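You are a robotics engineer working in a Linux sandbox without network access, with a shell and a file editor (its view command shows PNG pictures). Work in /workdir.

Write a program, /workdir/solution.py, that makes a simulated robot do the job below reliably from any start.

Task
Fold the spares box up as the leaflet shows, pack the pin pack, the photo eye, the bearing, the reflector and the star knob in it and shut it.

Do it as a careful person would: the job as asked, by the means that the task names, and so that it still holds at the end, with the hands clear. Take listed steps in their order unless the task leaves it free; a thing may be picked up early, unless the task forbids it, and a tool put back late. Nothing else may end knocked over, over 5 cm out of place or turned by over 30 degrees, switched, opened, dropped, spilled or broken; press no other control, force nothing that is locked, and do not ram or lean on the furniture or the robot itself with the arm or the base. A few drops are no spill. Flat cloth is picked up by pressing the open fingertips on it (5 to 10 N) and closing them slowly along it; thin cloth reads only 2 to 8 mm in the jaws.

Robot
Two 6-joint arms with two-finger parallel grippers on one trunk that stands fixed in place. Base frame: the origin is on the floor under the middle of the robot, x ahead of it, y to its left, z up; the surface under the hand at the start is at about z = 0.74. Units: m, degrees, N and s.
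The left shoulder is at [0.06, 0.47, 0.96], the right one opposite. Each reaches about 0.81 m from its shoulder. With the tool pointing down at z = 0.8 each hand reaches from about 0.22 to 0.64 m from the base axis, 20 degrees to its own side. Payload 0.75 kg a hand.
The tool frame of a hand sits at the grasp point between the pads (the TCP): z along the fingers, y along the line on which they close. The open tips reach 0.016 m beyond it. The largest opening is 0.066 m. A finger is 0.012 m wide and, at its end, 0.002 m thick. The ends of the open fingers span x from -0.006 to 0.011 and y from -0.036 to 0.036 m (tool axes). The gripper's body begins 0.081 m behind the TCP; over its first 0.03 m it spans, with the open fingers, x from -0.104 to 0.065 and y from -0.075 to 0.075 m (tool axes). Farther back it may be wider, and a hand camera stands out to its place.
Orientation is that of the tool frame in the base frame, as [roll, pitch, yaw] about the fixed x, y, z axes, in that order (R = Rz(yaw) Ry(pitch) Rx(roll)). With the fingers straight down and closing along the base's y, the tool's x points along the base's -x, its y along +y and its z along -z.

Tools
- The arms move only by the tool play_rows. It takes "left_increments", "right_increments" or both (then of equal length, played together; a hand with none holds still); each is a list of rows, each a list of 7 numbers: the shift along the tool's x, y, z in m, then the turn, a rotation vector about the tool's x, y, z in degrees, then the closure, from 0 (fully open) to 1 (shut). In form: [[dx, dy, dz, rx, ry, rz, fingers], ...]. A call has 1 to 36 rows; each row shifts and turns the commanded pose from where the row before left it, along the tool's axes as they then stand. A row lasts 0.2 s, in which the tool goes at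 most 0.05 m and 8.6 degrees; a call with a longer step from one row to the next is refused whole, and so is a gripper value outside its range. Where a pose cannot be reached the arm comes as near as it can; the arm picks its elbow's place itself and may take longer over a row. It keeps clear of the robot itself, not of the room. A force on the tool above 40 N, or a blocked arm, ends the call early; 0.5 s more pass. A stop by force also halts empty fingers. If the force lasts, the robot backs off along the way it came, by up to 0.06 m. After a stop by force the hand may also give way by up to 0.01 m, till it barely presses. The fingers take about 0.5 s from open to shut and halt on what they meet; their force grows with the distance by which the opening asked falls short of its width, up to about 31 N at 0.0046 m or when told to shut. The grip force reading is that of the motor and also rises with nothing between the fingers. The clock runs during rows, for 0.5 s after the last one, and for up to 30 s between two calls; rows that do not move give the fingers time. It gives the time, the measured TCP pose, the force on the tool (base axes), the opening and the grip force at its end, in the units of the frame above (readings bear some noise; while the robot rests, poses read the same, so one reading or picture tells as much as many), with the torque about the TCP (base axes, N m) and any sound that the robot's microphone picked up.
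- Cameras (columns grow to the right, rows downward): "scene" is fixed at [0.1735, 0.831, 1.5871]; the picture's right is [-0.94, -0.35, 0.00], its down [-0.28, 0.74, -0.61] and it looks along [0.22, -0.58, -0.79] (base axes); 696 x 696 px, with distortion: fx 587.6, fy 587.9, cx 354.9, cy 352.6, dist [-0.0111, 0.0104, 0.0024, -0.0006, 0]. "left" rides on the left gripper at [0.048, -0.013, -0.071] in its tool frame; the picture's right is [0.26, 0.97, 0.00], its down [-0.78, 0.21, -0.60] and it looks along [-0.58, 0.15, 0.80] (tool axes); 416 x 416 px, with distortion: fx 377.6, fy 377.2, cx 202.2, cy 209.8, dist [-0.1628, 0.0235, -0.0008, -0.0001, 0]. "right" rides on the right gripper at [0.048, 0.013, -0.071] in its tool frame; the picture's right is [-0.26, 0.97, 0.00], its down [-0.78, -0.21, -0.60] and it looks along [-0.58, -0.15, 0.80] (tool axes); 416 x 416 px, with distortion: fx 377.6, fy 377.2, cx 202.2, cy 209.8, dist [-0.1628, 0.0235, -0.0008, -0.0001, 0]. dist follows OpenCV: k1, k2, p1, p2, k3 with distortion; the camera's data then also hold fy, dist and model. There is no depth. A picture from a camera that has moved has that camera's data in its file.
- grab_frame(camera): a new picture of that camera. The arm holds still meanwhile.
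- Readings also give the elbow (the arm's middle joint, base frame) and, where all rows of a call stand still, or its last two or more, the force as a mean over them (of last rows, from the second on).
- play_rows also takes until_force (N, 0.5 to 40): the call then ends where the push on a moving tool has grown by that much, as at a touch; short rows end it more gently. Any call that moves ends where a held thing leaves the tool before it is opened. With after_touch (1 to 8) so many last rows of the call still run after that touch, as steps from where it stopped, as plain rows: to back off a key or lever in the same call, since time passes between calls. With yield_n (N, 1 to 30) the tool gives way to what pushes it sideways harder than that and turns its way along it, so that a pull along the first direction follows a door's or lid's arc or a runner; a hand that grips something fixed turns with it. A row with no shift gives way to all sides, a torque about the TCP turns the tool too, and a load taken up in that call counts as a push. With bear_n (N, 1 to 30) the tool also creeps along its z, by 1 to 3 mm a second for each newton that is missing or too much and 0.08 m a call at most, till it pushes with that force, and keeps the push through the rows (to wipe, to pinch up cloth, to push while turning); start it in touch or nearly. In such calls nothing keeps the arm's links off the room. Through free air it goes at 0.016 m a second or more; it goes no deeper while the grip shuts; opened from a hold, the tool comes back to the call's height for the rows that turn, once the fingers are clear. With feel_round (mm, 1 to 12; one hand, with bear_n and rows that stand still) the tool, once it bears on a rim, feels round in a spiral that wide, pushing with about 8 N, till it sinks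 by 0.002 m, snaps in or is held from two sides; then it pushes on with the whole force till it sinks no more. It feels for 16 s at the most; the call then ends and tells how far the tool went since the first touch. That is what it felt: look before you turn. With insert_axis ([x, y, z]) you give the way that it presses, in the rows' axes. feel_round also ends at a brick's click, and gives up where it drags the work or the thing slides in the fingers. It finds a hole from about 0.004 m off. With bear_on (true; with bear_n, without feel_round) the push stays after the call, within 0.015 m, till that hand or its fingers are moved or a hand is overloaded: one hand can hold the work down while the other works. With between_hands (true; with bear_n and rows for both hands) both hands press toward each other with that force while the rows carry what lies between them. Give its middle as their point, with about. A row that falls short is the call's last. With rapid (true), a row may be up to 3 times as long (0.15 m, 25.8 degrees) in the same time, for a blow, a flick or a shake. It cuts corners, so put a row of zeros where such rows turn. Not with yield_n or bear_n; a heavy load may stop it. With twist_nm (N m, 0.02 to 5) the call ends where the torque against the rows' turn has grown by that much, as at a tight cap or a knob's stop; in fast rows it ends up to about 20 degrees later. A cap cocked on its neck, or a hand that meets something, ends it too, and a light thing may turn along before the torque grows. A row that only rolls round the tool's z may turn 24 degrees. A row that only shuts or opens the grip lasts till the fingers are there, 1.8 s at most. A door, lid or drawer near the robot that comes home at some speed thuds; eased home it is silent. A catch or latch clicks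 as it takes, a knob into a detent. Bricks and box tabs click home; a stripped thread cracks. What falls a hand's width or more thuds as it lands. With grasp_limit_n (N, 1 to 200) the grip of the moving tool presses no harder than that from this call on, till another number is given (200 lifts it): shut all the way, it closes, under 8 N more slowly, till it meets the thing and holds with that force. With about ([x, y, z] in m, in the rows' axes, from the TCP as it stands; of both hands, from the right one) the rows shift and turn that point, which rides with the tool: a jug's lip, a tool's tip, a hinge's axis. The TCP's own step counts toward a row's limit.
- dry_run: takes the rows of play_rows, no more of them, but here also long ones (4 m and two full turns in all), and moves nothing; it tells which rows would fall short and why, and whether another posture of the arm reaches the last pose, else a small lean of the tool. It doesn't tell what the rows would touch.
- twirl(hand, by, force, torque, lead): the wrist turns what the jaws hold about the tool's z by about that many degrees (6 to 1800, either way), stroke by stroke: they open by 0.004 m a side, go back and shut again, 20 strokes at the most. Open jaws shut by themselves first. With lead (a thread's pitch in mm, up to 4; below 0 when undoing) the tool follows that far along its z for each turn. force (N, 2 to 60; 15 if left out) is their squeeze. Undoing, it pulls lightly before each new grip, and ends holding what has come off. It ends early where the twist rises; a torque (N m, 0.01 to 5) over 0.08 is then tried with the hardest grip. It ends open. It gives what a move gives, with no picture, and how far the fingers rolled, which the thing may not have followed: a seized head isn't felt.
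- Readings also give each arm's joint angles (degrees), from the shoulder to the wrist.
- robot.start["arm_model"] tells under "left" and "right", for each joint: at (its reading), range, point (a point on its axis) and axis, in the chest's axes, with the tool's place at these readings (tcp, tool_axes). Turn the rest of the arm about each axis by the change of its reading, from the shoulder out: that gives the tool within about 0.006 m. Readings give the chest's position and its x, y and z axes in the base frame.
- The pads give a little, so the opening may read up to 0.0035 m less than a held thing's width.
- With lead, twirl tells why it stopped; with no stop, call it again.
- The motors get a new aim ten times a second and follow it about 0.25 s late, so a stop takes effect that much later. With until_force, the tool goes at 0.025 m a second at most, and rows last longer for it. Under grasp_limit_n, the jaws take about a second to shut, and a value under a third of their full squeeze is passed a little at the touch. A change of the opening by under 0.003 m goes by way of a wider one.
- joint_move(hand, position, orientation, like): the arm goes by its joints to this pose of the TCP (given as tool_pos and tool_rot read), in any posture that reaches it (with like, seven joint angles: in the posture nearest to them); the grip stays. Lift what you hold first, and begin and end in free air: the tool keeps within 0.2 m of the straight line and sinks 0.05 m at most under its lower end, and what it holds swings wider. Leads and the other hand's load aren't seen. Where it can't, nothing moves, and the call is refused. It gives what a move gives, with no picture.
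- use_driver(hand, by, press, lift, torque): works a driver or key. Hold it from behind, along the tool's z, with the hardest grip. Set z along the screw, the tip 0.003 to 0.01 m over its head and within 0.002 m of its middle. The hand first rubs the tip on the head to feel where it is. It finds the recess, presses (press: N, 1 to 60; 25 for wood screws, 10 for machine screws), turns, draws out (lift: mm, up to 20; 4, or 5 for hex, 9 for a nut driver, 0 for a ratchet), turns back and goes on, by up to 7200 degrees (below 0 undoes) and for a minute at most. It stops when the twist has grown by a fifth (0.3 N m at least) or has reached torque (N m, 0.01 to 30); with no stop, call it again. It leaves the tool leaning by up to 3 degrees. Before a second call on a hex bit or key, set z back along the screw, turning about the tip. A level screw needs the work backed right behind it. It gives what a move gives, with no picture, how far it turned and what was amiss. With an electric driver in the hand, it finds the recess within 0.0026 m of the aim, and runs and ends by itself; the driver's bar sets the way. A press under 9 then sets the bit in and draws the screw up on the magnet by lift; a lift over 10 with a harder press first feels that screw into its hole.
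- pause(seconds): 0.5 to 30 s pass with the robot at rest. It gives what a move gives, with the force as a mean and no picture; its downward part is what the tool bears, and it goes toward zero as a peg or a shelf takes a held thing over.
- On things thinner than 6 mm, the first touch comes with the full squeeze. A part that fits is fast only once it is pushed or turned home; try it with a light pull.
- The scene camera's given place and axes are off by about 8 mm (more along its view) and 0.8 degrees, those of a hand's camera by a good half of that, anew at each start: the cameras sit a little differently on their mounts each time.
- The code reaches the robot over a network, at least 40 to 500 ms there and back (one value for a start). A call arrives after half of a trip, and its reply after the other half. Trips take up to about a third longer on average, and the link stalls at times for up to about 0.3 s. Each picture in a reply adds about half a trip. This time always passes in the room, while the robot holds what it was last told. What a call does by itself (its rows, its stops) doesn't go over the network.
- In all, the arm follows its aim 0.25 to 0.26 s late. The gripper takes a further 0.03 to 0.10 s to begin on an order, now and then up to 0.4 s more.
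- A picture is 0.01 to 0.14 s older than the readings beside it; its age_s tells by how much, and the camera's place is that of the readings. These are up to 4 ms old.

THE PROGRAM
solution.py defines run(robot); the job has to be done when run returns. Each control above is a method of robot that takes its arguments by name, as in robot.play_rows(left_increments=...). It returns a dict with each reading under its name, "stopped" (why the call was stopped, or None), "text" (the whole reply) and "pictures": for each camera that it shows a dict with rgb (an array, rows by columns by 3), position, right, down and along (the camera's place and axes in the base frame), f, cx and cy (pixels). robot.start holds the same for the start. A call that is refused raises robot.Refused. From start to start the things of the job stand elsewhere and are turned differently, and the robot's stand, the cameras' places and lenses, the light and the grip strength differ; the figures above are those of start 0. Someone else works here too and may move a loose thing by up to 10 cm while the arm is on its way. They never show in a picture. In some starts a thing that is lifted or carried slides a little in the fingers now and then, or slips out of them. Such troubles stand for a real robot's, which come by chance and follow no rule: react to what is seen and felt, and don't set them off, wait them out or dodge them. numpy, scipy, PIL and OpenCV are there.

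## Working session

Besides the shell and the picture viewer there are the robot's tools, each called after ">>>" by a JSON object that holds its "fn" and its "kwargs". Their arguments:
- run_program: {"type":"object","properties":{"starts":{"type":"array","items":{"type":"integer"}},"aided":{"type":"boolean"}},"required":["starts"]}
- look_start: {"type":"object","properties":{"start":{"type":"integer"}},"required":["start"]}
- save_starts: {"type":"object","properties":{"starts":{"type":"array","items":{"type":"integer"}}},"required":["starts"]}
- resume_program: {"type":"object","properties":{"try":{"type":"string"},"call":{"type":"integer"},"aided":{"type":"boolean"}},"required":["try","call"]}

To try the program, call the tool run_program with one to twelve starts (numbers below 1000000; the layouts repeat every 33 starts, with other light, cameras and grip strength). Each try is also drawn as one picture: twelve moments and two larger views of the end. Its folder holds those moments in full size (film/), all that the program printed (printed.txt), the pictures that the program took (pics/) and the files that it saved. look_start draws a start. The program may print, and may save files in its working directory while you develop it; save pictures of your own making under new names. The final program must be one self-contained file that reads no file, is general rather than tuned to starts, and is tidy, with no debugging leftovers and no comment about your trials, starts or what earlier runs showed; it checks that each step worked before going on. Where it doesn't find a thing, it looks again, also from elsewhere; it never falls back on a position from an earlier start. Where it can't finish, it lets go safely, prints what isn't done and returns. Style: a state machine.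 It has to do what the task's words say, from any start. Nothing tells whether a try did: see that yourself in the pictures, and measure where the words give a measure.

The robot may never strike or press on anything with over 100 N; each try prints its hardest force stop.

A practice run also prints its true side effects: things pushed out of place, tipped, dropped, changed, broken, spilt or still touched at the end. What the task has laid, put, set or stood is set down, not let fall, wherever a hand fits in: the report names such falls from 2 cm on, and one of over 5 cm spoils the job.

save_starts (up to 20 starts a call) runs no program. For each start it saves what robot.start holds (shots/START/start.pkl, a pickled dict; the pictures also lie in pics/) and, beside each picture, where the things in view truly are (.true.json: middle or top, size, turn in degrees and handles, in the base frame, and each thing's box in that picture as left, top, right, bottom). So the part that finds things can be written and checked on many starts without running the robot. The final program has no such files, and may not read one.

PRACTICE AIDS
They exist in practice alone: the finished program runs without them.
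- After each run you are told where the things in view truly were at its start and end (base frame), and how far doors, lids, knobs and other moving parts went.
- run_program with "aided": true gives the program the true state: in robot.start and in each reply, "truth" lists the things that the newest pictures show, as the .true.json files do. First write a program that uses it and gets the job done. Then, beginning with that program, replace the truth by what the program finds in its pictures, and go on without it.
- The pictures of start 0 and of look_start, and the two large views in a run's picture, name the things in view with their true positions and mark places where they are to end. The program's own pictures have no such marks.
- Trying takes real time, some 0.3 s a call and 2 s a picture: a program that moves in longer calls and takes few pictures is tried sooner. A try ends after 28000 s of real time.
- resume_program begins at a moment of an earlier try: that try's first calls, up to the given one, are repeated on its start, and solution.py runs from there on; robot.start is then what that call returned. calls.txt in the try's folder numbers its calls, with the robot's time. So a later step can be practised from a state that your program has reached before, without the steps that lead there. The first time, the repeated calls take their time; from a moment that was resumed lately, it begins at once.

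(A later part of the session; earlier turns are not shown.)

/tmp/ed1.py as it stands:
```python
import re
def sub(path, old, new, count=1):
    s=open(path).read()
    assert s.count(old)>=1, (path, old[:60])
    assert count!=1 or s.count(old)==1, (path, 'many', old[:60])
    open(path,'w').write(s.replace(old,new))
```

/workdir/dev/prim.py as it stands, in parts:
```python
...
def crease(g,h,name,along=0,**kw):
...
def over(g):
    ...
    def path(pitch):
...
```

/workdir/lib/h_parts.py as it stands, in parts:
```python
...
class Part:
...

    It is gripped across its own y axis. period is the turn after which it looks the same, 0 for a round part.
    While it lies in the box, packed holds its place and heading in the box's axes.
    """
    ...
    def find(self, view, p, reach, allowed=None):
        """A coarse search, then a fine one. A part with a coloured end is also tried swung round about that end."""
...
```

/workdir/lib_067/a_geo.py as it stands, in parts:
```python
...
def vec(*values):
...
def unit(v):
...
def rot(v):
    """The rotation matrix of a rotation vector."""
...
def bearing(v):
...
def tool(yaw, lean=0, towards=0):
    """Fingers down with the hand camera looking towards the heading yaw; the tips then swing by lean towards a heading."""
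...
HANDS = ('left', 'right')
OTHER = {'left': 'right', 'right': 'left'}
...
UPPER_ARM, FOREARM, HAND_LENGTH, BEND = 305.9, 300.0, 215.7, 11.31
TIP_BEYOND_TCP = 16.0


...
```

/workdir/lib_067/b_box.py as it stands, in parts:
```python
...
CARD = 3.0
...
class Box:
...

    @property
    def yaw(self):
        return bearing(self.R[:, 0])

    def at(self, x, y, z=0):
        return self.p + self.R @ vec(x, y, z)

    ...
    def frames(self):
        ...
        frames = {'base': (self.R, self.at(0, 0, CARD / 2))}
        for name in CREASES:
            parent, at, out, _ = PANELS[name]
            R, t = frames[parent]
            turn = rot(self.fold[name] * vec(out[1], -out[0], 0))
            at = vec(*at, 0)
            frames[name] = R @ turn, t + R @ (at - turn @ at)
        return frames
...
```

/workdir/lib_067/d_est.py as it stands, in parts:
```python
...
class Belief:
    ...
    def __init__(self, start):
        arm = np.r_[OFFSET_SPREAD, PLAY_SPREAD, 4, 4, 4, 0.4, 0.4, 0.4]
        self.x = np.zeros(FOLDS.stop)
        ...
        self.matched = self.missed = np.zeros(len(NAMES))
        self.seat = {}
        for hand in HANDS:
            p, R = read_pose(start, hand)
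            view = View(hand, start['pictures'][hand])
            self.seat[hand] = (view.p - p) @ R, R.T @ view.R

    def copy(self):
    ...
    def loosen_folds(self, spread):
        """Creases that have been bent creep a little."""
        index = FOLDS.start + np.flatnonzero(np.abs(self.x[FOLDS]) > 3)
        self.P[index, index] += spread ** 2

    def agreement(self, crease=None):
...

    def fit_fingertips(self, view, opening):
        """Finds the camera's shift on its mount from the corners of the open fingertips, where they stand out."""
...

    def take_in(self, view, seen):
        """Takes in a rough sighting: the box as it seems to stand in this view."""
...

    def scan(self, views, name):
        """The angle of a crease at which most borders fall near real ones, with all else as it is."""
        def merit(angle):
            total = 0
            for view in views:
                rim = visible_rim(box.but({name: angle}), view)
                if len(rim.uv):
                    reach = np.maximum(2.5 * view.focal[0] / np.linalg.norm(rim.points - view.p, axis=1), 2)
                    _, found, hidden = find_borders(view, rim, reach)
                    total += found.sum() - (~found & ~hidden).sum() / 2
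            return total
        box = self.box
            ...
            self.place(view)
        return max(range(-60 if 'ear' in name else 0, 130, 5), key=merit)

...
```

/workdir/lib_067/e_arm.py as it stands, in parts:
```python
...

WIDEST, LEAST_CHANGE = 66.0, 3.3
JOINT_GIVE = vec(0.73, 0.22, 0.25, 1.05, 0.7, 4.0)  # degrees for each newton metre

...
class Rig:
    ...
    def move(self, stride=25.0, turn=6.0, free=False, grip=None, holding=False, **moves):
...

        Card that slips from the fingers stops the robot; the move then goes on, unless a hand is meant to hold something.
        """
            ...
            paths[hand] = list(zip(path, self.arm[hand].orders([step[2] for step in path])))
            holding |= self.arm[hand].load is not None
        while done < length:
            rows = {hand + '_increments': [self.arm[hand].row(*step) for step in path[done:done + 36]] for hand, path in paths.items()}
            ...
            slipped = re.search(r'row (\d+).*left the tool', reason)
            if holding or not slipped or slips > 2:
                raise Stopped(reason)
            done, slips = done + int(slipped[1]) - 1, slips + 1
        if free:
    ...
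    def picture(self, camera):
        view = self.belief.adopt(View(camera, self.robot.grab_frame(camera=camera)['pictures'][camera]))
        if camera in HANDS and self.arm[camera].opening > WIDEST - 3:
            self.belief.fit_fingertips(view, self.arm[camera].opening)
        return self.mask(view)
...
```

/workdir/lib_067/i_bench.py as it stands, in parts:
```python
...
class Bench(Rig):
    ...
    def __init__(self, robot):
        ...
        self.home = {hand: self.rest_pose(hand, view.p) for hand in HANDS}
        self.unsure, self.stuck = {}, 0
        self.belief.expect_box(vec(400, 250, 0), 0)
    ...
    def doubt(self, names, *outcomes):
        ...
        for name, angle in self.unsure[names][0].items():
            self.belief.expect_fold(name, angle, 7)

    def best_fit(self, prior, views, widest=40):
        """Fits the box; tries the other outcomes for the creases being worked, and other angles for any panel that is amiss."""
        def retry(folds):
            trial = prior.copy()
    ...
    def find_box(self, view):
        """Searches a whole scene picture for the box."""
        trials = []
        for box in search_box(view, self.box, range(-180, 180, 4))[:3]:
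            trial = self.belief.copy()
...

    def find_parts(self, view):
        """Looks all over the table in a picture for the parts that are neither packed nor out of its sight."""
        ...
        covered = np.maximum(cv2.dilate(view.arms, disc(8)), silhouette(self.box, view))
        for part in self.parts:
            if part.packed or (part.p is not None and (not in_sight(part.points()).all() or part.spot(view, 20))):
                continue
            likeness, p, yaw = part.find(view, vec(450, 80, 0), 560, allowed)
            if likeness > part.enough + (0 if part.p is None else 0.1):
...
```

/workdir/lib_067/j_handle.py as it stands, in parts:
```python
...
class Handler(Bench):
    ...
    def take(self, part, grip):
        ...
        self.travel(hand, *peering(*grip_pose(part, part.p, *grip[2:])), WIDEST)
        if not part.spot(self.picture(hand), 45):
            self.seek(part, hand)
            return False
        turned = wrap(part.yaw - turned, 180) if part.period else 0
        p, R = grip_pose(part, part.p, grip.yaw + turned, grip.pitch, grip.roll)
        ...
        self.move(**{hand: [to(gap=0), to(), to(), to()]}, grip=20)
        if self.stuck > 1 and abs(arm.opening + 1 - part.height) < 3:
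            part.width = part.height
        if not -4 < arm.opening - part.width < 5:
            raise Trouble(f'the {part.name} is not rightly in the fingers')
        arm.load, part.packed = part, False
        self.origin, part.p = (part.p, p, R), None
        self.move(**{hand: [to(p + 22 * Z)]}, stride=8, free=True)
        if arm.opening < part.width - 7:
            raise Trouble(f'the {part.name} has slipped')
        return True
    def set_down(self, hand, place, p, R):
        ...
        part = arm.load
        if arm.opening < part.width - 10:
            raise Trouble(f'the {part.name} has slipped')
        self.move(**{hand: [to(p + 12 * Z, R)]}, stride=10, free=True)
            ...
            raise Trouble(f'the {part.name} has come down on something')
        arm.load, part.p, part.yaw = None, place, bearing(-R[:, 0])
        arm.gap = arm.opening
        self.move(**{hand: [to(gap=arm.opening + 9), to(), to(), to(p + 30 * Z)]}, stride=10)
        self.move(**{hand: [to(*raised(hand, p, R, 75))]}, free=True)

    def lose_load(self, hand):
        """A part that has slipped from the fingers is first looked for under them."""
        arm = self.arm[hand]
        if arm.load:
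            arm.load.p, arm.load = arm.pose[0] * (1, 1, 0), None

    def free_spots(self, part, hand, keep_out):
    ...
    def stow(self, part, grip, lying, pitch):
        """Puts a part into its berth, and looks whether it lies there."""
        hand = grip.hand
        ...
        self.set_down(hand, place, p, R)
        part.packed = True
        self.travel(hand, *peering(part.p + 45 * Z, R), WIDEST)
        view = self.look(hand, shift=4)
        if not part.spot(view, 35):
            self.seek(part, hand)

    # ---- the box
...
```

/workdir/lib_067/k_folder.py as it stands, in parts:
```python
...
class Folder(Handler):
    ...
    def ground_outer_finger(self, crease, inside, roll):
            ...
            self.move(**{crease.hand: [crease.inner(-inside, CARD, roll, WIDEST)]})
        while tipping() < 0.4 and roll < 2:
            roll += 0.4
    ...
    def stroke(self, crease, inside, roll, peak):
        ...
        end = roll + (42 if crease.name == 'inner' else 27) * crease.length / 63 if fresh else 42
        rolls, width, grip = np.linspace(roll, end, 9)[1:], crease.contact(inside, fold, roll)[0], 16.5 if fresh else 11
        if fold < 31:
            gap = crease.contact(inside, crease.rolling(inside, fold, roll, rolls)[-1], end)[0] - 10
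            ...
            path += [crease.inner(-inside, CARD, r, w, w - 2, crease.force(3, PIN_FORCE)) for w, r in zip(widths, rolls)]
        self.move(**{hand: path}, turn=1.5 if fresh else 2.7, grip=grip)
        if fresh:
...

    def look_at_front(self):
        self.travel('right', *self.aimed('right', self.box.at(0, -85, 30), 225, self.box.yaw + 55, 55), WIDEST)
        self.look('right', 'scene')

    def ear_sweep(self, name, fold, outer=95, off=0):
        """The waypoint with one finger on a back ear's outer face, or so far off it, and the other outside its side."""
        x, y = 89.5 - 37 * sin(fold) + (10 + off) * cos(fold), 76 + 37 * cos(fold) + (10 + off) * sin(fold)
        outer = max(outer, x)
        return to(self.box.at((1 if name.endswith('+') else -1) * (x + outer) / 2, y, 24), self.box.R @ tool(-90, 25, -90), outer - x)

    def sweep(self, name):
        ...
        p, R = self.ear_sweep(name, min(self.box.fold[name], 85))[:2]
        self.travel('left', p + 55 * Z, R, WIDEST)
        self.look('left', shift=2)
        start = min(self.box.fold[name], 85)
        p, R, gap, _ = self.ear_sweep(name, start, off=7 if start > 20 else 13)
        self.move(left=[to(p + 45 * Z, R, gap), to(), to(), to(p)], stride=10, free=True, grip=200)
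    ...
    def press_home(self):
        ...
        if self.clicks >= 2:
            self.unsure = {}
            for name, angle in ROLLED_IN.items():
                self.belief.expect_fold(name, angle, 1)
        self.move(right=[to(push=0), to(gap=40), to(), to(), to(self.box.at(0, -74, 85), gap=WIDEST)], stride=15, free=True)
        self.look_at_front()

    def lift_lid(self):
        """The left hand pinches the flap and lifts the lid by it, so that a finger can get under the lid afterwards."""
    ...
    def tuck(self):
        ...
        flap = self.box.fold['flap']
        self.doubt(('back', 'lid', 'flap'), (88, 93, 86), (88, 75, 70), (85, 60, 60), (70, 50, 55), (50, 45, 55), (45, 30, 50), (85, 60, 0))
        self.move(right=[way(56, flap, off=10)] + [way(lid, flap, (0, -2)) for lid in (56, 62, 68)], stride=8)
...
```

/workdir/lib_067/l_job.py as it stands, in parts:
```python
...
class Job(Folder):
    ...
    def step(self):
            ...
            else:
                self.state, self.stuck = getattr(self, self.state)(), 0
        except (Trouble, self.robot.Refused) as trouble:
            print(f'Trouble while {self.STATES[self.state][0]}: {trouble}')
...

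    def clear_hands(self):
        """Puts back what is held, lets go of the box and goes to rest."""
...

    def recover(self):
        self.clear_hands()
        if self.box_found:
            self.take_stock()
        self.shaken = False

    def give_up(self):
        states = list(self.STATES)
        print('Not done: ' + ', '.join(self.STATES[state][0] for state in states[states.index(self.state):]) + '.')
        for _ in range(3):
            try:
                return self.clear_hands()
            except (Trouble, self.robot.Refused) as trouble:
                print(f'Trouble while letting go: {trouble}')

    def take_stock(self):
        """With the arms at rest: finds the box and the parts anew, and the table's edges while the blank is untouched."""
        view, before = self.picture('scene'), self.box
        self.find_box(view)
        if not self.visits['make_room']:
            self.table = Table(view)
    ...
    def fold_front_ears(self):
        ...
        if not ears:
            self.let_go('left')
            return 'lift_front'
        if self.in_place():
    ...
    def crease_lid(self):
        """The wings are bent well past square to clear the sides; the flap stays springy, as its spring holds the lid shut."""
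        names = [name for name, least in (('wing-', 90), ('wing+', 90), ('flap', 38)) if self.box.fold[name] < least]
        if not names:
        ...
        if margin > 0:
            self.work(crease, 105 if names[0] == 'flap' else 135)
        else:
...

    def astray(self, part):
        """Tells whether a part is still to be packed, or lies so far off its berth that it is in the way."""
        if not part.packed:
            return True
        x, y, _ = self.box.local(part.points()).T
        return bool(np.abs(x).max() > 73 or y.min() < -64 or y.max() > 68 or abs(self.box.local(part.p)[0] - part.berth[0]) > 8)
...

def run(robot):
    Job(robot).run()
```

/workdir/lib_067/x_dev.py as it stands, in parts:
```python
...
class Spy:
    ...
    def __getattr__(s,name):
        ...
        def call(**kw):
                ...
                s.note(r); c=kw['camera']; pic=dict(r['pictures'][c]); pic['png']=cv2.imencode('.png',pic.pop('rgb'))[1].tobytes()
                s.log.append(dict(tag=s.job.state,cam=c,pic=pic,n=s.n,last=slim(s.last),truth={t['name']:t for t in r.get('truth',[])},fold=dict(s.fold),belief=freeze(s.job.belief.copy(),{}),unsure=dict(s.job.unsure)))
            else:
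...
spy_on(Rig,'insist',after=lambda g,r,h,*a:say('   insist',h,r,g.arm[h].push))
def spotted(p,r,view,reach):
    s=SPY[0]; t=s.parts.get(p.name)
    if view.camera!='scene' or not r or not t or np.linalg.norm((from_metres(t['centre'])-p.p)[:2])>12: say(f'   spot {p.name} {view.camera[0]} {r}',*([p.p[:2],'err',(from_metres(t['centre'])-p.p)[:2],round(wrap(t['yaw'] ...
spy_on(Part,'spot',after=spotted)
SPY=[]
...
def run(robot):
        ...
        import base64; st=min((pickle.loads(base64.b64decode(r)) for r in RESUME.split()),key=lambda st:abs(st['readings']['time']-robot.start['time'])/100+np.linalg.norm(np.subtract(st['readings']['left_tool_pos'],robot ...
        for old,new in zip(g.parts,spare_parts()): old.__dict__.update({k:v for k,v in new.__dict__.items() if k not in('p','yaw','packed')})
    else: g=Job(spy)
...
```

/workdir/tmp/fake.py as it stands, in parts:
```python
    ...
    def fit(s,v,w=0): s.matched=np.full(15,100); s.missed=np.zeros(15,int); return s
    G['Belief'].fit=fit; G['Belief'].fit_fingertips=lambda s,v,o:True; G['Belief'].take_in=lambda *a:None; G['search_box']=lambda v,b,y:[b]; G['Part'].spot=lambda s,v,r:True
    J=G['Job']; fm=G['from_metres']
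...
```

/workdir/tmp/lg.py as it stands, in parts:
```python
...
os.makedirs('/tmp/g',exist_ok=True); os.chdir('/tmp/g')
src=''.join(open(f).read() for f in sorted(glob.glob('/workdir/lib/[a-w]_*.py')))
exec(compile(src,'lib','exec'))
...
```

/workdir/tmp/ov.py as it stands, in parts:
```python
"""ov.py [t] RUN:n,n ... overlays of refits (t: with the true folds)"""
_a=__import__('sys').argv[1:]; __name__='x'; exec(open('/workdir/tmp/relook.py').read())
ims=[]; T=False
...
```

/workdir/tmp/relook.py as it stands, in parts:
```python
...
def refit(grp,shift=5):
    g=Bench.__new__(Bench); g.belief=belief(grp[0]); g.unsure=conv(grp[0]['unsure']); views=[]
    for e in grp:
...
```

```bash
cd /workdir && cat > /tmp/e.py <<'E'
exec(open('/tmp/ed1.py').read())
K,D,A,I,J,L,H,XD=['/workdir/lib/'+f+'.py' for f in('k_folder','d_est','e_arm','i_bench','j_handle','l_job','h_parts','x_dev')]
# 1 fresh stroke
sub(K,"while tipping() < 0.4 and roll < 2:","while tipping() < 0.12 and roll < 2:")
sub(K,"""        rolls, width, grip = np.linspace(roll, end, 9)[1:], crease.contact(inside, fold, roll)[0], 16.5 if fresh else 11
""","""        rolls = np.linspace(roll, end, 6 if fresh and crease.name != 'inner' else 9)[1:]
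        width, grip = crease.contact(inside, fold, roll)[0], 12.5 if fresh else 11
""")
sub(K,"turn=1.5 if fresh else 2.7","turn=4.6 if fresh else 2.7")
# 2 mounts
sub(D,"""        arm = np.r_[OFFSET_SPREAD, PLAY_SPREAD, 4, 4, 4, 0.4, 0.4, 0.4]""","""        arm = np.r_[OFFSET_SPREAD, PLAY_SPREAD, 2.7, 2.7, 2.7, 0.4, 0.4, 0.4]""")
sub(D,"""        self.seat = {}
        for hand in HANDS:
            p, R = read_pose(start, hand)
            view = View(hand, start['pictures'][hand])
            self.seat[hand] = (view.p - p) @ R, R.T @ view.R
""","""        self.seat, self.fingertips, self.locked = {}, {hand: [] for hand in HANDS}, {}
        for hand in HANDS:
            p, R = read_pose(start, hand)
            view = View(hand, start['pictures'][hand])
            self.seat[hand] = (view.p - p) @ R, R.T @ view.R
            along_view, shift = 7 * view.R[:, 2] @ R, slice(MOUNT[hand].start, MOUNT[hand].start + 3)
            self.P[shift, shift] += np.outer(along_view, along_view)
            self.fit_fingertips(self.adopt(view))
""")
sub(D,'''        """Creases that have been bent creep a little."""
        index = FOLDS.start + np.flatnonzero(np.abs(self.x[FOLDS]) > 3)
        self.P[index, index] += spread ** 2
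''','''        """Creases that have been bent creep a little, unless the box's tabs lock them."""
        index = FOLDS.start + np.flatnonzero(np.abs(self.x[FOLDS]) > 3)
        self.P[index, index] += spread ** 2
        for name, angle in self.locked.items():
            self.expect_fold(name, angle, 1)
''')
s=open(D).read(); a=s.index("    def fit_fingertips"); b=s.index("    def take_in")
s=s[:a]+'''    def fit_fingertips(self, view):
        """Finds the camera's shift on its mount from the corners of the wide open fingertips.

        Dark things behind them can mislead, so a sighting only counts where an earlier one saw the corners too.
        """
        p, R = view.chain[2:]
        m = -MIRROR[view.camera]
        corners = np.array([p + R @ vec(7.5, side * m * (WIDEST / 2 + 1), 0) for side in (-1, 1)])
        window = np.stack(np.meshgrid(*[np.arange(-55, 55, 0.5)] * 2), -1)
        misses = []
        for uv, way in zip(view.project(corners), (unit((0.8 * m, -0.6)), unit((-0.15 * m, -1)))):
            light = sample(view.soft.sum(2), window + uv)
            _, labels, stats, _ = cv2.connectedComponentsWithStats((light < np.percentile(light, [3, 60]).mean()).astype(np.uint8))
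            if len(stats) < 2:
                return
            finger = window[labels == 1 + stats[1:, cv2.CC_STAT_AREA].argmax()]
            misses.append(finger[finger @ way > (finger @ way).max() - 0.4].mean(0))
        miss, seen, earlier = np.ravel(misses), view.project(corners) + misses, self.fingertips[view.camera]
        confirmed = np.abs(miss).max() < 53 and any(np.abs(seen - other).max() < 1.5 for other in earlier)
        earlier.append(seen)
        points, across = np.repeat(corners, 2, 0), np.tile(np.eye(2), (2, 1))
        J = self.camera_columns(view, points, pixel_slopes(view, points, across), on_hand=True)
        if confirmed and miss @ np.linalg.solve(J @ self.P @ J.T + np.eye(4) * 6, miss) < 22:
            self.observe(J, miss, 2.0)
            self.place(view)

'''+s[b:]
open(D,'w').write(s)
sub(A,"WIDEST, LEAST_CHANGE = 66.0, 3.3\n","LEAST_CHANGE = 3.3\n")
sub('/workdir/lib/a_geo.py',"TIP_BEYOND_TCP = 16.0\n","TIP_BEYOND_TCP, WIDEST = 16.0, 66.0\n")
sub(A,"""self.arm[camera].opening > WIDEST - 3:
            self.belief.fit_fingertips(view, self.arm[camera].opening)""","""self.arm[camera].opening > WIDEST - 0.6:
            self.belief.fit_fingertips(view)""")
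# 3 scans
sub(D,'''    def scan(self, views, name):
        """The angle of a crease at which most borders fall near real ones, with all else as it is."""''','''    def scan(self, views, name, angles):
        """The one of some angles of a crease at which most borders fall near real ones, with all else as it is."""''')
sub(D,"return max(range(-60 if 'ear' in name else 0, 130, 5), key=merit)","return max(angles, key=merit)")
sub(I,"self.unsure, self.stuck = {}, 0","self.unsure, self.worked, self.stuck = {}, {}, 0")
sub(I,"""            self.belief.expect_fold(name, angle, 7)

    def best_fit""","""            self.belief.expect_fold(name, angle, 7)
            angles = [outcome[name] for outcome in self.unsure[names]]
            self.worked[name] = np.arange(min(angles) - 15, max(angles) + 21, 5)

    def best_fit""")
sub(I,'''"""Fits the box; tries the other outcomes for the creases being worked, and other angles for any panel that is amiss."""''',
'''"""Fits the box; tries the other outcomes for the creases in doubt, and other angles for a lately worked one that is amiss."""''')
sub(I,"""        for name in CREASES:
            panel, worked = NAMES.index(name), name in unsure
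            if best.agreement() > 0.45 and (best.agreement(name) < 0.6 if worked else best.missed[panel] > max(8, best.matched[panel])):
                trial = retry({name: best.scan(views, name)})
                if trial.merit > best.merit + 8 and (worked or trial.matched[panel] > max(8, 1.5 * trial.missed[panel])):
""","""        for name in sorted(self.worked, key=CREASES.index):
            panel, doubted = NAMES.index(name), name in unsure
            if best.agreement() > 0.45 and (best.agreement(name) < 0.6 if doubted else best.missed[panel] > max(8, best.matched[panel])):
                trial = retry({name: best.scan(views, name, self.worked[name])})
                if trial.merit > best.merit + 8 and (doubted or trial.matched[panel] > max(8, 1.5 * trial.missed[panel])):
""")
# 4 packed parts follow
sub(I,"""        for view in views:
            belief.place(view)

    def look""","""        for view in views:
            belief.place(view)
        for part in self.parts:
            if part.packed:
                part.p, part.yaw = self.box.at(*part.packed[0]), self.box.yaw + part.packed[1]

    def look""")
sub(I,'''        """Searches a whole scene picture for the box."""
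        trials = []
        for box in search_box(view, self.box, range(-180, 180, 4))[:3]:''','''        """Looks for the box in a scene picture, where it was and then all over."""
        trials = []
        for box in [self.box] * self.box_found + search_box(view, self.box, range(-180, 180, 4))[:3]:''')
s=open(I).read(); a=s.index("    def find_parts")
s=s[:a]+'''    # ---- finding the parts

    def note(self, part, p, yaw):
        """Notes where a part lies, and whether that is in the box."""
        local = self.box.local(p) * (1, 1, 0) + CARD * Z
        part.packed = (local, yaw - self.box.yaw) if self.box.fold['back'] > 25 and np.abs(local).max() < 78 else None
        part.p, part.yaw = self.box.at(*local) if part.packed else p * (1, 1, 0), yaw

    def spot(self, part, view, reach, leniency=0.0):
        """Looks for a part near where it was, beside the others; tells whether it is there. One that has fallen may look odd."""
        def vacant(points):
            return np.all([outside(hull_of(other.points()), points) > 4 for other in self.parts if other.p is not None and other is not part], 0)
        likeness, p, yaw = part.find(view, part.p, reach, vacant)
        if likeness < part.enough - max(leniency, 0.2 * part.fallen):
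            return False
        self.note(part, p, yaw)
        return True

    def find_parts(self, view):
        """Looks all over the table in a picture for the parts that are neither packed nor out of its sight."""
        def in_sight(points):
            uv = view.project(points)
            return view.inside(uv, 8) & (sample(covered, uv) < 0.5)

        def allowed(points):
            leaflet = np.interp(points[..., 1], *self.table.front.T[1::-1], left=1e3, right=1e3) if len(self.table.front) else 1e3
            return (self.table.margin(points) > 0) & (points[..., 0] < np.minimum(leaflet, 760)) & in_sight(points)
        covered = np.maximum(cv2.dilate(view.arms, disc(8)), silhouette(self.box, view))
        for part in self.parts:
            if part.packed or (part.p is not None and (not in_sight(part.points()).all() or self.spot(part, view, 20))):
                continue
            likeness, p, yaw = part.find(view, vec(450, 80, 0), 560, allowed)
            if likeness > part.enough + (0 if part.p is None else 0.1):
                self.note(part, p, yaw)

    def seek(self, part, hand):
        """Looks for a part from farther off, all round where it was."""
        for _, pose, _ in sorted(self.viewpoints(hand, part.p, (260, 330)), key=lambda option: -option[1][0][2])[:4:3]:
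            self.travel(hand, *pose, WIDEST)
            if self.spot(part, self.picture(hand), 130):
                return
        part.p = part.packed = None
        raise Trouble(f'the {part.name} is not where it was')

    def hunt_parts(self):
        """Looks over the table with both hand cameras, and lastly on the box, till every part has been seen."""
        for hand, x, y in (('right', 420, -200), ('right', 420, 0), ('left', 480, 200), ('right', 580, -150), ('left', 420, 450)):
            if all(part.p is not None for part in self.parts):
                return
            self.rest(OTHER[hand])
            options = self.viewpoints(hand, vec(x, y, 0), (330, 400))
            if options:
                self.travel(hand, *max(options, key=lambda o: o[1][0][2])[1], WIDEST)
                self.find_parts(self.picture(hand))
        for part in self.parts:
            if part.p is None:
                part.p = self.box.p
                self.seek(part, 'left')
'''
open(I,'w').write(s)
# loads
sub(A,'''    @property
    def squeeze(self):''','''    @property
    def laden(self):
        return self.load is not None and self.opening > 8

    @property
    def squeeze(self):''')
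sub(A,"""            holding |= self.arm[hand].load is not None
""","")
sub(A,"""            if holding or not slipped or slips > 2:
                raise Stopped(reason)
""","""            loaded = [self.arm[hand] for hand in paths if self.arm[hand].load]
            if holding or not slipped or slips > 2 or not all(arm.laden for arm in loaded):
                raise Stopped(reason)
            for arm in loaded:
                arm.load.fallen = True
""")
sub(A,"the move then goes on, unless a hand is meant to hold something.","the move then goes on, unless a hand has lost what it is to hold.")
sub(J,"""        if not part.spot(self.picture(hand), 45):
            self.seek(part, hand)
            return False
""","""        if not self.spot(part, self.picture(hand), 45):
            self.seek(part, hand)
            if np.linalg.norm(part.p - expected) > 12:
                return False
            self.travel(hand, *peering(*grip_pose(part, part.p, *grip[2:])), WIDEST)
            self.spot(part, self.picture(hand), 10, 0.2)
""")
sub(J,"""        if self.stuck > 1 and abs(arm.opening + 1 - part.height) < 3:
            part.width = part.height
        if not -4 < arm.opening - part.width < 5:
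            raise Trouble(f'the {part.name} is not rightly in the fingers')
        arm.load, part.packed = part, False
        self.origin, part.p = (part.p, p, R), None
        self.move(**{hand: [to(p + 22 * Z)]}, stride=8, free=True)
        if arm.opening < part.width - 7:
""","""        if not (part.height if part.fallen or self.stuck > 1 else part.width) - 4 < arm.opening < part.width + 5:
            raise Trouble(f'the {part.name} is not rightly in the fingers')
        arm.load, self.origin = part, (part.p, p, R)
        part.p = part.packed = None
        self.move(**{hand: [to(p + 22 * Z)]}, stride=8, free=True)
        if not arm.laden:
""")
sub(J,"        if arm.opening < part.width - 10:\n","        if not arm.laden:\n")
sub(J,"""        arm.load, part.p, part.yaw = None, place, bearing(-R[:, 0])
        arm.gap = arm.opening
""","""        self.note(part, place, bearing(-R[:, 0]))
        arm.load, arm.gap = None, arm.opening
""")
sub(J,'''    def lose_load(self, hand):
        """A part that has slipped from the fingers is first looked for under them."""
        arm = self.arm[hand]
        if arm.load:
            arm.load.p, arm.load = arm.pose[0] * (1, 1, 0), None
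''','''    def free_hand(self, hand):
        """Puts back what a hand holds and draws the hand back. Gives the part that has slipped from it, if one has."""
        arm = self.arm[hand]
        if arm.laden:
            place, p, R = self.origin
            self.travel(hand, p + 25 * Z, R)
            self.set_down(hand, place, p, R)
        part, arm.load = arm.load, None
        if part:
            part.p, part.fallen = arm.pose[0] * (1, 1, 0), True
        self.withdraw(hand)
        return part
''')
sub(J,'''        """Puts a part into its berth, and looks whether it lies there."""''','''        """Puts a part into its berth, and looks how it lies there."""''')
sub(J,"""        part.packed = True
        self.travel(hand, *peering(part.p + 45 * Z, R), WIDEST)
        view = self.look(hand, shift=4)
        if not part.spot(view, 35):
            self.seek(part, hand)
""","""        self.travel(hand, *peering(part.p + 45 * Z, R), WIDEST)
        if not self.spot(part, self.look(hand, shift=4), 35, 0.15):
            part.fallen = True
            self.seek(part, hand)
""")
sub(H,"While it lies in the box, packed holds its place and heading in the box's axes.","While it lies in the box, packed holds its place and heading in the box's axes. Once fallen, it may lie on its side.")
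# job
sub(L,"""                self.state, self.stuck = getattr(self, self.state)(), 0
""","""                before, self.state, self.stuck = self.state, getattr(self, self.state)(), 0
                if self.state != before:
                    self.worked = {}
""")
s=open(L).read(); a=s.index("    def clear_hands"); b=s.index("    def take_stock")
s=s[:a]+'''    def recover(self):
        """Frees the hands, looks for what has slipped from them, and takes stock."""
        for hand, part in [(hand, self.free_hand(hand)) for hand in ('right', 'left')]:
            if part:
                self.seek(part, hand)
        self.rest('right', 'left')
        if self.box_found:
            self.take_stock()
        self.shaken = False

    def give_up(self):
        states = list(self.STATES)
        print('Not done: ' + ', '.join(self.STATES[state][0] for state in states[states.index(self.state):]) + '.')
        for action, hand in product((self.free_hand, self.rest), ('right', 'left')):
            try:
                action(hand)
            except (Trouble, self.robot.Refused) as trouble:
                print(f'Trouble while letting go: {trouble}')

'''+s[b:]
open(L,'w').write(s)
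sub(L,"        view, before = self.picture('scene'), self.box\n","        view = self.picture('scene')\n")
sub(L,"""        for part in self.parts:
            if part.packed:
                part.p, part.yaw = self.box.at(*before.local(part.p)), part.yaw + self.box.yaw - before.yaw
""","")
sub(L,"""            self.let_go('left')
            return 'fold_back_ears'""","""            self.lock_front()
            self.let_go('left')
            return 'fold_back_ears'""")
sub(K,"""            self.unsure = {}
            for name, angle in ROLLED_IN.items():
                self.belief.expect_fold(name, angle, 1)
""","""            self.lock_front()
""")
sub(K,'''    def lift_lid(self):''','''    def lock_front(self):
        """With its tabs home, the front wall holds itself, the sides and the front ears at known angles."""
        self.unsure, self.worked = {}, {}
        self.belief.locked = {**ROLLED_IN, **dict.fromkeys(('side-', 'side+', 'front ear-', 'front ear+'), 90)}
        self.belief.loosen_folds(0)

    def lift_lid(self):''')
sub(L,"('flap', 38)","('flap', 43)")
sub(L,"105 if names[0] == 'flap'","95 if names[0] == 'flap'")
sub(K,'''        """The waypoint with one finger on a back ear's outer face, or so far off it, and the other outside its side."""''',
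'''        """The waypoint with one finger on a back ear's outer face, or so far off it, and the other outside its side.

        Close to the robot's body the gripper leans away from it.
        """''')
sub(K,"""        return to(self.box.at((1 if name.endswith('+') else -1) * (x + outer) / 2, y, 24), self.box.R @ tool(-90, 25, -90), outer - x)
""","""        p = self.box.at((1 if name.endswith('+') else -1) * (x + outer) / 2, y, 24)
        return to(p, rot(np.clip((BODY_FRONT + 90 - p[0]) / 1.7, 0, 14) * Y) @ self.box.R @ tool(-90, 25, -90), outer - x)
""")
sub(K,"""        self.travel('left', p + 55 * Z, R, WIDEST)
        self.look('left', shift=2)
        start = min""","""        self.travel('left', p + 55 * Z, R, WIDEST)
        self.doubt(name, *(self.box.fold[name] + vec(0, -18, 18)))
        self.look('left', shift=2)
        start = min""")
s=open(L).read(); a=s.index("    def astray"); b=s.index("def run(robot)")
s=s[:a]+'''    def askew(self, part):
        """Tells whether a packed part lies where the wings, the flap, the back ears or the parts still to come need room."""
        x, y, _ = self.box.local(part.points()).T
        crowding = any(np.abs(part.packed[0][:2] - part.berth) > (8, 14)) and not all(other.packed for other in self.parts)
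        return crowding or np.abs(x).max() > 73 or y.min() < -64 or y.max() > 68

    def pack(self):
        """Parts that lie askew in the box are set right first, as long as that goes well."""
        self.hunt_parts()
        loose = [part for part in self.parts if not part.packed]
        askew = [part for part in self.parts if part.packed and self.askew(part) and self.visits['pack'] < 16 and self.stuck < 2]
        if (askew or loose) and not self.in_place():
            return 'pack'
        for part in askew + loose:
            if plan := self.packing_plan(part):
                self.stow(part, *plan)
                return 'pack'
        if loose:
            self.must_shift(loose)
        return 'pack' if loose else 'shut'

    def shut(self):
        """The lid is shut if it lies level some time after the hands have left it."""
        if self.box.fold['lid'] + self.box.fold['back'] < 175:
            if not self.in_place():
                return 'shut'
            self.lean_lid()
            self.tuck()
        self.rest('left')
        self.wait(8)
        self.look_at_front(shift=6, enough=0.4)
        if self.box.fold['lid'] + self.box.fold['back'] < 175:
            return 'shut'
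        self.rest(*HANDS)
        return None


'''+s[b:]
open(L,'w').write(s)
sub(K,"""    def look_at_front(self):
        self.travel('right', *self.aimed('right', self.box.at(0, -85, 30), 225, self.box.yaw + 55, 55), WIDEST)
        self.look('right', 'scene')""","""    def look_at_front(self, **options):
        self.travel('right', *self.aimed('right', self.box.at(0, -85, 30), 225, self.box.yaw + 55, 55), WIDEST)
        self.look('right', 'scene', **options)""")
sub(K,"(88, 93, 86), (88, 75, 70), (85, 60, 60), (70, 50, 55), (50, 45, 55), (45, 30, 50), (85, 60, 0))","(88, 93, 86), (88, 75, 70), (90, 60, 55), (90, 55, 25), (85, 60, 0), (70, 50, 55), (50, 45, 55), (45, 30, 50))")
# dev
sub(XD,"def spotted(p,r,view,reach):","def spotted(g,r,p,view,reach,*a):")
sub(XD,"spy_on(Part,'spot',after=spotted)","spy_on(Bench,'spot',after=spotted)")
sub(XD,"not in('p','yaw','packed')","not in('p','yaw','packed','fallen')")
sub(XD,"unsure=dict(s.job.unsure))","unsure=dict(s.job.unsure),worked=dict(s.job.worked))")
sub('/workdir/tmp/fake.py',"G['Belief'].fit_fingertips=lambda s,v,o:True;","G['Belief'].fit_fingertips=lambda s,v:True;")
sub('/workdir/tmp/fake.py',"G['Part'].spot=lambda s,v,r:True","G['Bench'].spot=lambda s,p,v,r,l=0:True")
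sub('/workdir/tmp/relook.py',"g.unsure=conv(grp[0]['unsure']); views=[]","g.unsure=conv(grp[0]['unsure']); views=[]; g.belief.__dict__.setdefault('locked',{}); g.worked=grp[0].get('worked') or {k:np.arange(min(o[k] for o in v)-15,max(o[k] for o in v)+21,5) for v in g.unsure.values() for k in v[0]}")
open('/workdir/dev/v4.py','w').write("""
MOST_TROUBLES=10
SKIP=set()
for k,v in {'roll_front':7,'crease_lid':32,'fold_back_ears':6,'raise_back':6,'pack':20,'shut':3,'fold_front_ears':14}.items(): Job.STATES[k]=(Job.STATES[k][0],v)
""")
E
python /tmp/e.py && ./mk -e dev/v4.py && (time tmp/fall) 2>&1 | tail -40
```

```text
0 rows 3307 pics 134 shifts 5 carry 1 drag 0 END #646 t=661 
1 rows 3325 pics 134 shifts 5 carry 1 drag 0 END #643 t=665 
2 rows 3216 pics 136 shifts 4 carry 2 drag 0 END #641 t=643 
3 rows 3136 pics 133 shifts 4 carry 1 drag 0 END #632 t=627 
4 rows 3097 pics 132 shifts 3 carry 1 drag 0 END #619 t=619 
5 rows 3259 pics 134 shifts 5 carry 1 drag 0 END #641 t=652 
6 rows 3185 pics 136 shifts 4 carry 2 drag 0 END #638 t=637 
7 rows 3148 pics 134 shifts 5 carry 1 drag 0 END #641 t=630 
8 rows 3641 pics 135 shifts 6 carry 1 drag 0 END #668 t=728 
9 rows 3022 pics 132 shifts 3 carry 1 drag 0 END #619 t=604 
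10 rows 3047 pics 134 shifts 5 carry 1 drag 0 END #639 t=609 
11 rows 3131 pics 135 shifts 3 carry 2 drag 0 END #626 t=626 
12 rows 3276 pics 137 shifts 5 carry 2 drag 0 END #652 t=655 
13 rows 3118 pics 133 shifts 4 carry 1 drag 0 END #629 t=624 
14 rows 3252 pics 133 shifts 4 carry 1 drag 0 END #633 t=650 
15 rows 3159 pics 136 shifts 4 carry 2 drag 0 END #638 t=632 
16 rows 3047 pics 133 shifts 4 carry 1 drag 0 END #629 t=609 
17 rows 3351 pics 134 shifts 5 carry 1 drag 0 END #643 t=670 
18 rows 3091 pics 133 shifts 4 carry 1 drag 0 END #630 t=618 
19 rows 3103 pics 134 shifts 5 carry 1 drag 0 END #639 t=621 
20 rows 3209 pics 134 shifts 5 carry 1 drag 0 END #641 t=642 
21 rows 2984 pics 132 shifts 3 carry 1 drag 0 END #618 t=597 
22 rows 3019 pics 133 shifts 4 carry 1 drag 0 END #629 t=604 
23 rows 2975 pics 134 shifts 3 carry 1 drag 1 END #622 t=595 
24 rows 3035 pics 133 shifts 4 carry 1 drag 0 END #629 t=607 
25 rows 3281 pics 137 shifts 5 carry 2 drag 0 END #651 t=656 
26 rows 2964 pics 135 shifts 3 carry 2 drag 0 END #626 t=593 
27 rows 3309 pics 134 shifts 5 carry 1 drag 0 folding in the front ears: there is no way to move the pin pack | END #647 t=662 
28 rows 3001 pics 132 shifts 3 carry 1 drag 0 END #617 t=600 
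29 rows 3433 pics 133 shifts 4 carry 1 drag 0 END #643 t=687 
30 rows 3223 pics 137 shifts 5 carry 2 drag 0 END #652 t=645 
31 rows 3051 pics 133 shifts 4 carry 1 drag 0 END #629 t=610 
32 rows 3217 pics 134 shifts 5 carry 1 drag 0 END #642 t=643 

real	2m30.920s
user	4m35.454s
sys	0m1.534s
```

```bash
cd /workdir && cat > /tmp/e.py <<'E'
exec(open('/tmp/ed1.py').read())
I='/workdir/lib/i_bench.py'
sub(I,'''"""Looks for a part from farther off, all round where it was."""''','''"""Looks for a part from farther off, all round where it was. One set into the box that shows nowhere else is still there."""''')
sub(I,"""        part.p = part.packed = None
        raise Trouble(f'the {part.name} is not where it was')""","""        if not part.packed:
            part.p = None
            raise Trouble(f'the {part.name} is not where it was')""")
E
python /tmp/e.py; cat > tmp/t_tips.py <<'E'
exec(open('/workdir/tmp/lg.py').read())
for run in sys.argv[1:]:
    L=log(run); n=run.split('start')[1]
    f=f'/workdir/shots/{n}/start.pkl'
    if not os.path.exists(f): continue
    st=pickle.load(open(f,'rb')); b=Belief(st); out={h:'' for h in HANDS}
    for e in L:
        h=e['cam']
        if h=='scene' or e['last'][h+'_opening']<0.0654 or len(out[h])>45: continue
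        v=b.adopt(View(h,dict(e['pic'],rgb=rgb(e)))); P=b.P.copy(); b.fit_fingertips(v)
        out[h]+='+' if np.abs(P-b.P).max()>1e-9 else '.'
    for h in HANDS: print(run,h[0],out[h].ljust(47),b.x[MOUNT[h]][:3],'was',belief(L[-1]).x[MOUNT[h]][:3],np.sqrt(np.diag(b.P)[MOUNT[h]][:3]))
E
ls shots | tr '\n' ' '; python tmp/t_tips.py $(cd runs; ls -d 066* 067*)
```

```text
0 1 10 11 12 13 14 15 16 17 18 19 2 20 21 22 23 24 25 26 27 28 29 3 30 31 32 33 34 35 36 37 38 39 4 5 6 7 8 9 066_start17 l +.++++++++++++++++++...+++++++++                [ 5.  -4.9 -8.2] was [ 4.1 -4.3 -8.4] [0.6 0.7 0.4]
066_start17 r ++.+++++.+.+++..+.+.                            [ 0.7  1.1 -5.2] was [ 0.6  1.4 -4.7] [0.6 0.7 0.4]
066_start20 l +.+.+.+.+.+.+.+++++++++++++++                   [-0.9 -5.6 -6.9] was [-0.7 -5.4 -6.8] [0.6 0.7 0.4]
066_start20 r ++.++++++                                       [-5.9 -0.7  5.7] was [-6.5 -0.8  5.4] [0.6 0.7 0.4]
066_start25 l +++++++++++++++.+++++++++++++++.++++++++++++++  [  7.2  -0.1 -13.8] was [  6.6  -0.4 -13.9] [0.6 0.8 0.4]
066_start25 r .+..++++++.+.+++..+.+.+.+..                     [ 1.   4.8 -1.8] was [ 0.8  4.2 -1.5] [0.6 0.7 0.4]
066_start26 l +++++++++++++++++++++++++++++.++++++++++++++++  [-2.8 -2.  -8.1] was [-4.2 -2.6 -8.1] [0.6 0.7 0.4]
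066_start26 r ..+++++.+.+++++..+                              [-0.   0.8 -2.1] was [-0.3  1.3 -2.4] [0.6 0.7 0.4]
066_start29 l +..+++++++++++++++++++++++++++++++++.++.        [ 7.7 -1.3 -6.8] was [ 7.3 -1.2 -6.8] [0.6 0.8 0.4]
066_start29 r ..+++++.+.+..+.+.++++                           [-1.6 -1.3  0. ] was [-1.1 -1.1  0.4] [0.6 0.7 0.4]
066_start30 l +++++++++++++++++++++++++++++++++.++++++++++++  [  3.9  -2.2 -13.6] was [  3.1  -2.7 -13.7] [0.7 0.8 0.4]
066_start30 r .++.+++++++++++.+.+++..+                        [-1.3  4.6 -4.6] was [-1.9  3.4 -4.8] [0.6 0.7 0.4]
066_start32 l ++.++++++++++++++++++++++++++++++++..+++++++++  [ 0.   0.8 -2.2] was [-0.6  0.5 -2.3] [0.6 0.7 0.3]
066_start32 r ...++++++...+++++++..+.+++.+++++...             [-2.2  4.   4.5] was [-2.3  3.7  4.7] [0.6 0.7 0.4]
066_start33 l +.++++++++++++++++++++++++++++.+++++++++++++++  [-4.8  5.5  0.1] was [-5.1  6.  -0. ] [0.6 0.7 0.3]
066_start33 r ++++++++.+.++++.+++...+.+.+.                    [ 0.6 -3.8 -2.7] was [ 0.5 -4.  -2.6] [0.6 0.7 0.4]
066_start34 l +.+++++++++++++++++++++++++++.++++++++++++++++  [ 0.5 -3.9 -5.3] was [ 0.  -4.  -5.2] [0.6 0.7 0.4]
066_start34 r ..++++++++.++.+..+...+.+++++.+..                [-1.9  3.9  2.3] was [-2.2  3.2  2.1] [0.6 0.7 0.4]
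066_start38 l +.++++++++++++++++++++++++.+++++++++++++++++++  [0.7 3.  3.4] was [0.7 2.8 3.6] [0.6 0.7 0.3]
066_start38 r +.+++++++.+.+++....+.++.+++...                  [ 2.   6.6 -4.1] was [ 1.6  5.8 -4.3] [0.6 0.7 0.4]
067_start35 l ++...........++++++++++++..++.++..............  [ 0.  -2.7 -5.3] was [-0.9 -3.3 -5.4] [0.6 0.7 0.4]
067_start35 r .+..+.+.+.+++++.+.+++..+.++++..+++..            [-0.1  0.5 -2.1] was [ 0.5  0.5 -1.5] [0.6 0.7 0.4]
067_start36 l ++..+.+.+.+.+++++++++++++++++..+.++.+...+.++++  [-0.9  1.6 -1.8] was [-1.1  2.  -1.6] [0.6 0.7 0.3]
067_start36 r .++++++...+++..+.++...+.+..+..+..+..+..+..+.    [-1.1  1.8 -0.1] was [-2.2  2.1  0. ] [0.6 0.7 0.4]
067_start37 l .++++.++++++++.+.+++++++.+++.+++++++++++++.+++  [ 2.5  1.4 -6.2] was [ 1.8  1.1 -6.3] [0.6 0.7 0.4]
067_start37 r .+++++++++.+.+++..+.+.+....+++++...........++.  [-2.9  3.8  4.4] was [-3.6  4.5  4.4] [0.6 0.7 0.4]
067_start39 l +++++++++++++++++++++++++++++++++.+++.++++++++  [-4.3  2.9  7.1] was [-4.9  2.5  7.1] [0.5 0.7 0.3]
067_start39 r ++.+++++.+.+++..+++..+...+.+..                  [-1.7 -3.8  0.5] was [-2.  -4.8  0.4] [0.6 0.7 0.4]
```

```bash
cd /workdir && ./mk -e dev/v4.py && cp -r lib lib_068 && tmp/fall 3 27
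```

```text
3 rows 3136 pics 133 shifts 4 carry 1 drag 0 END #632 t=627 
27 rows 3309 pics 134 shifts 5 carry 1 drag 0 folding in the front ears: there is no way to move the pin pack | END #647 t=662 
```

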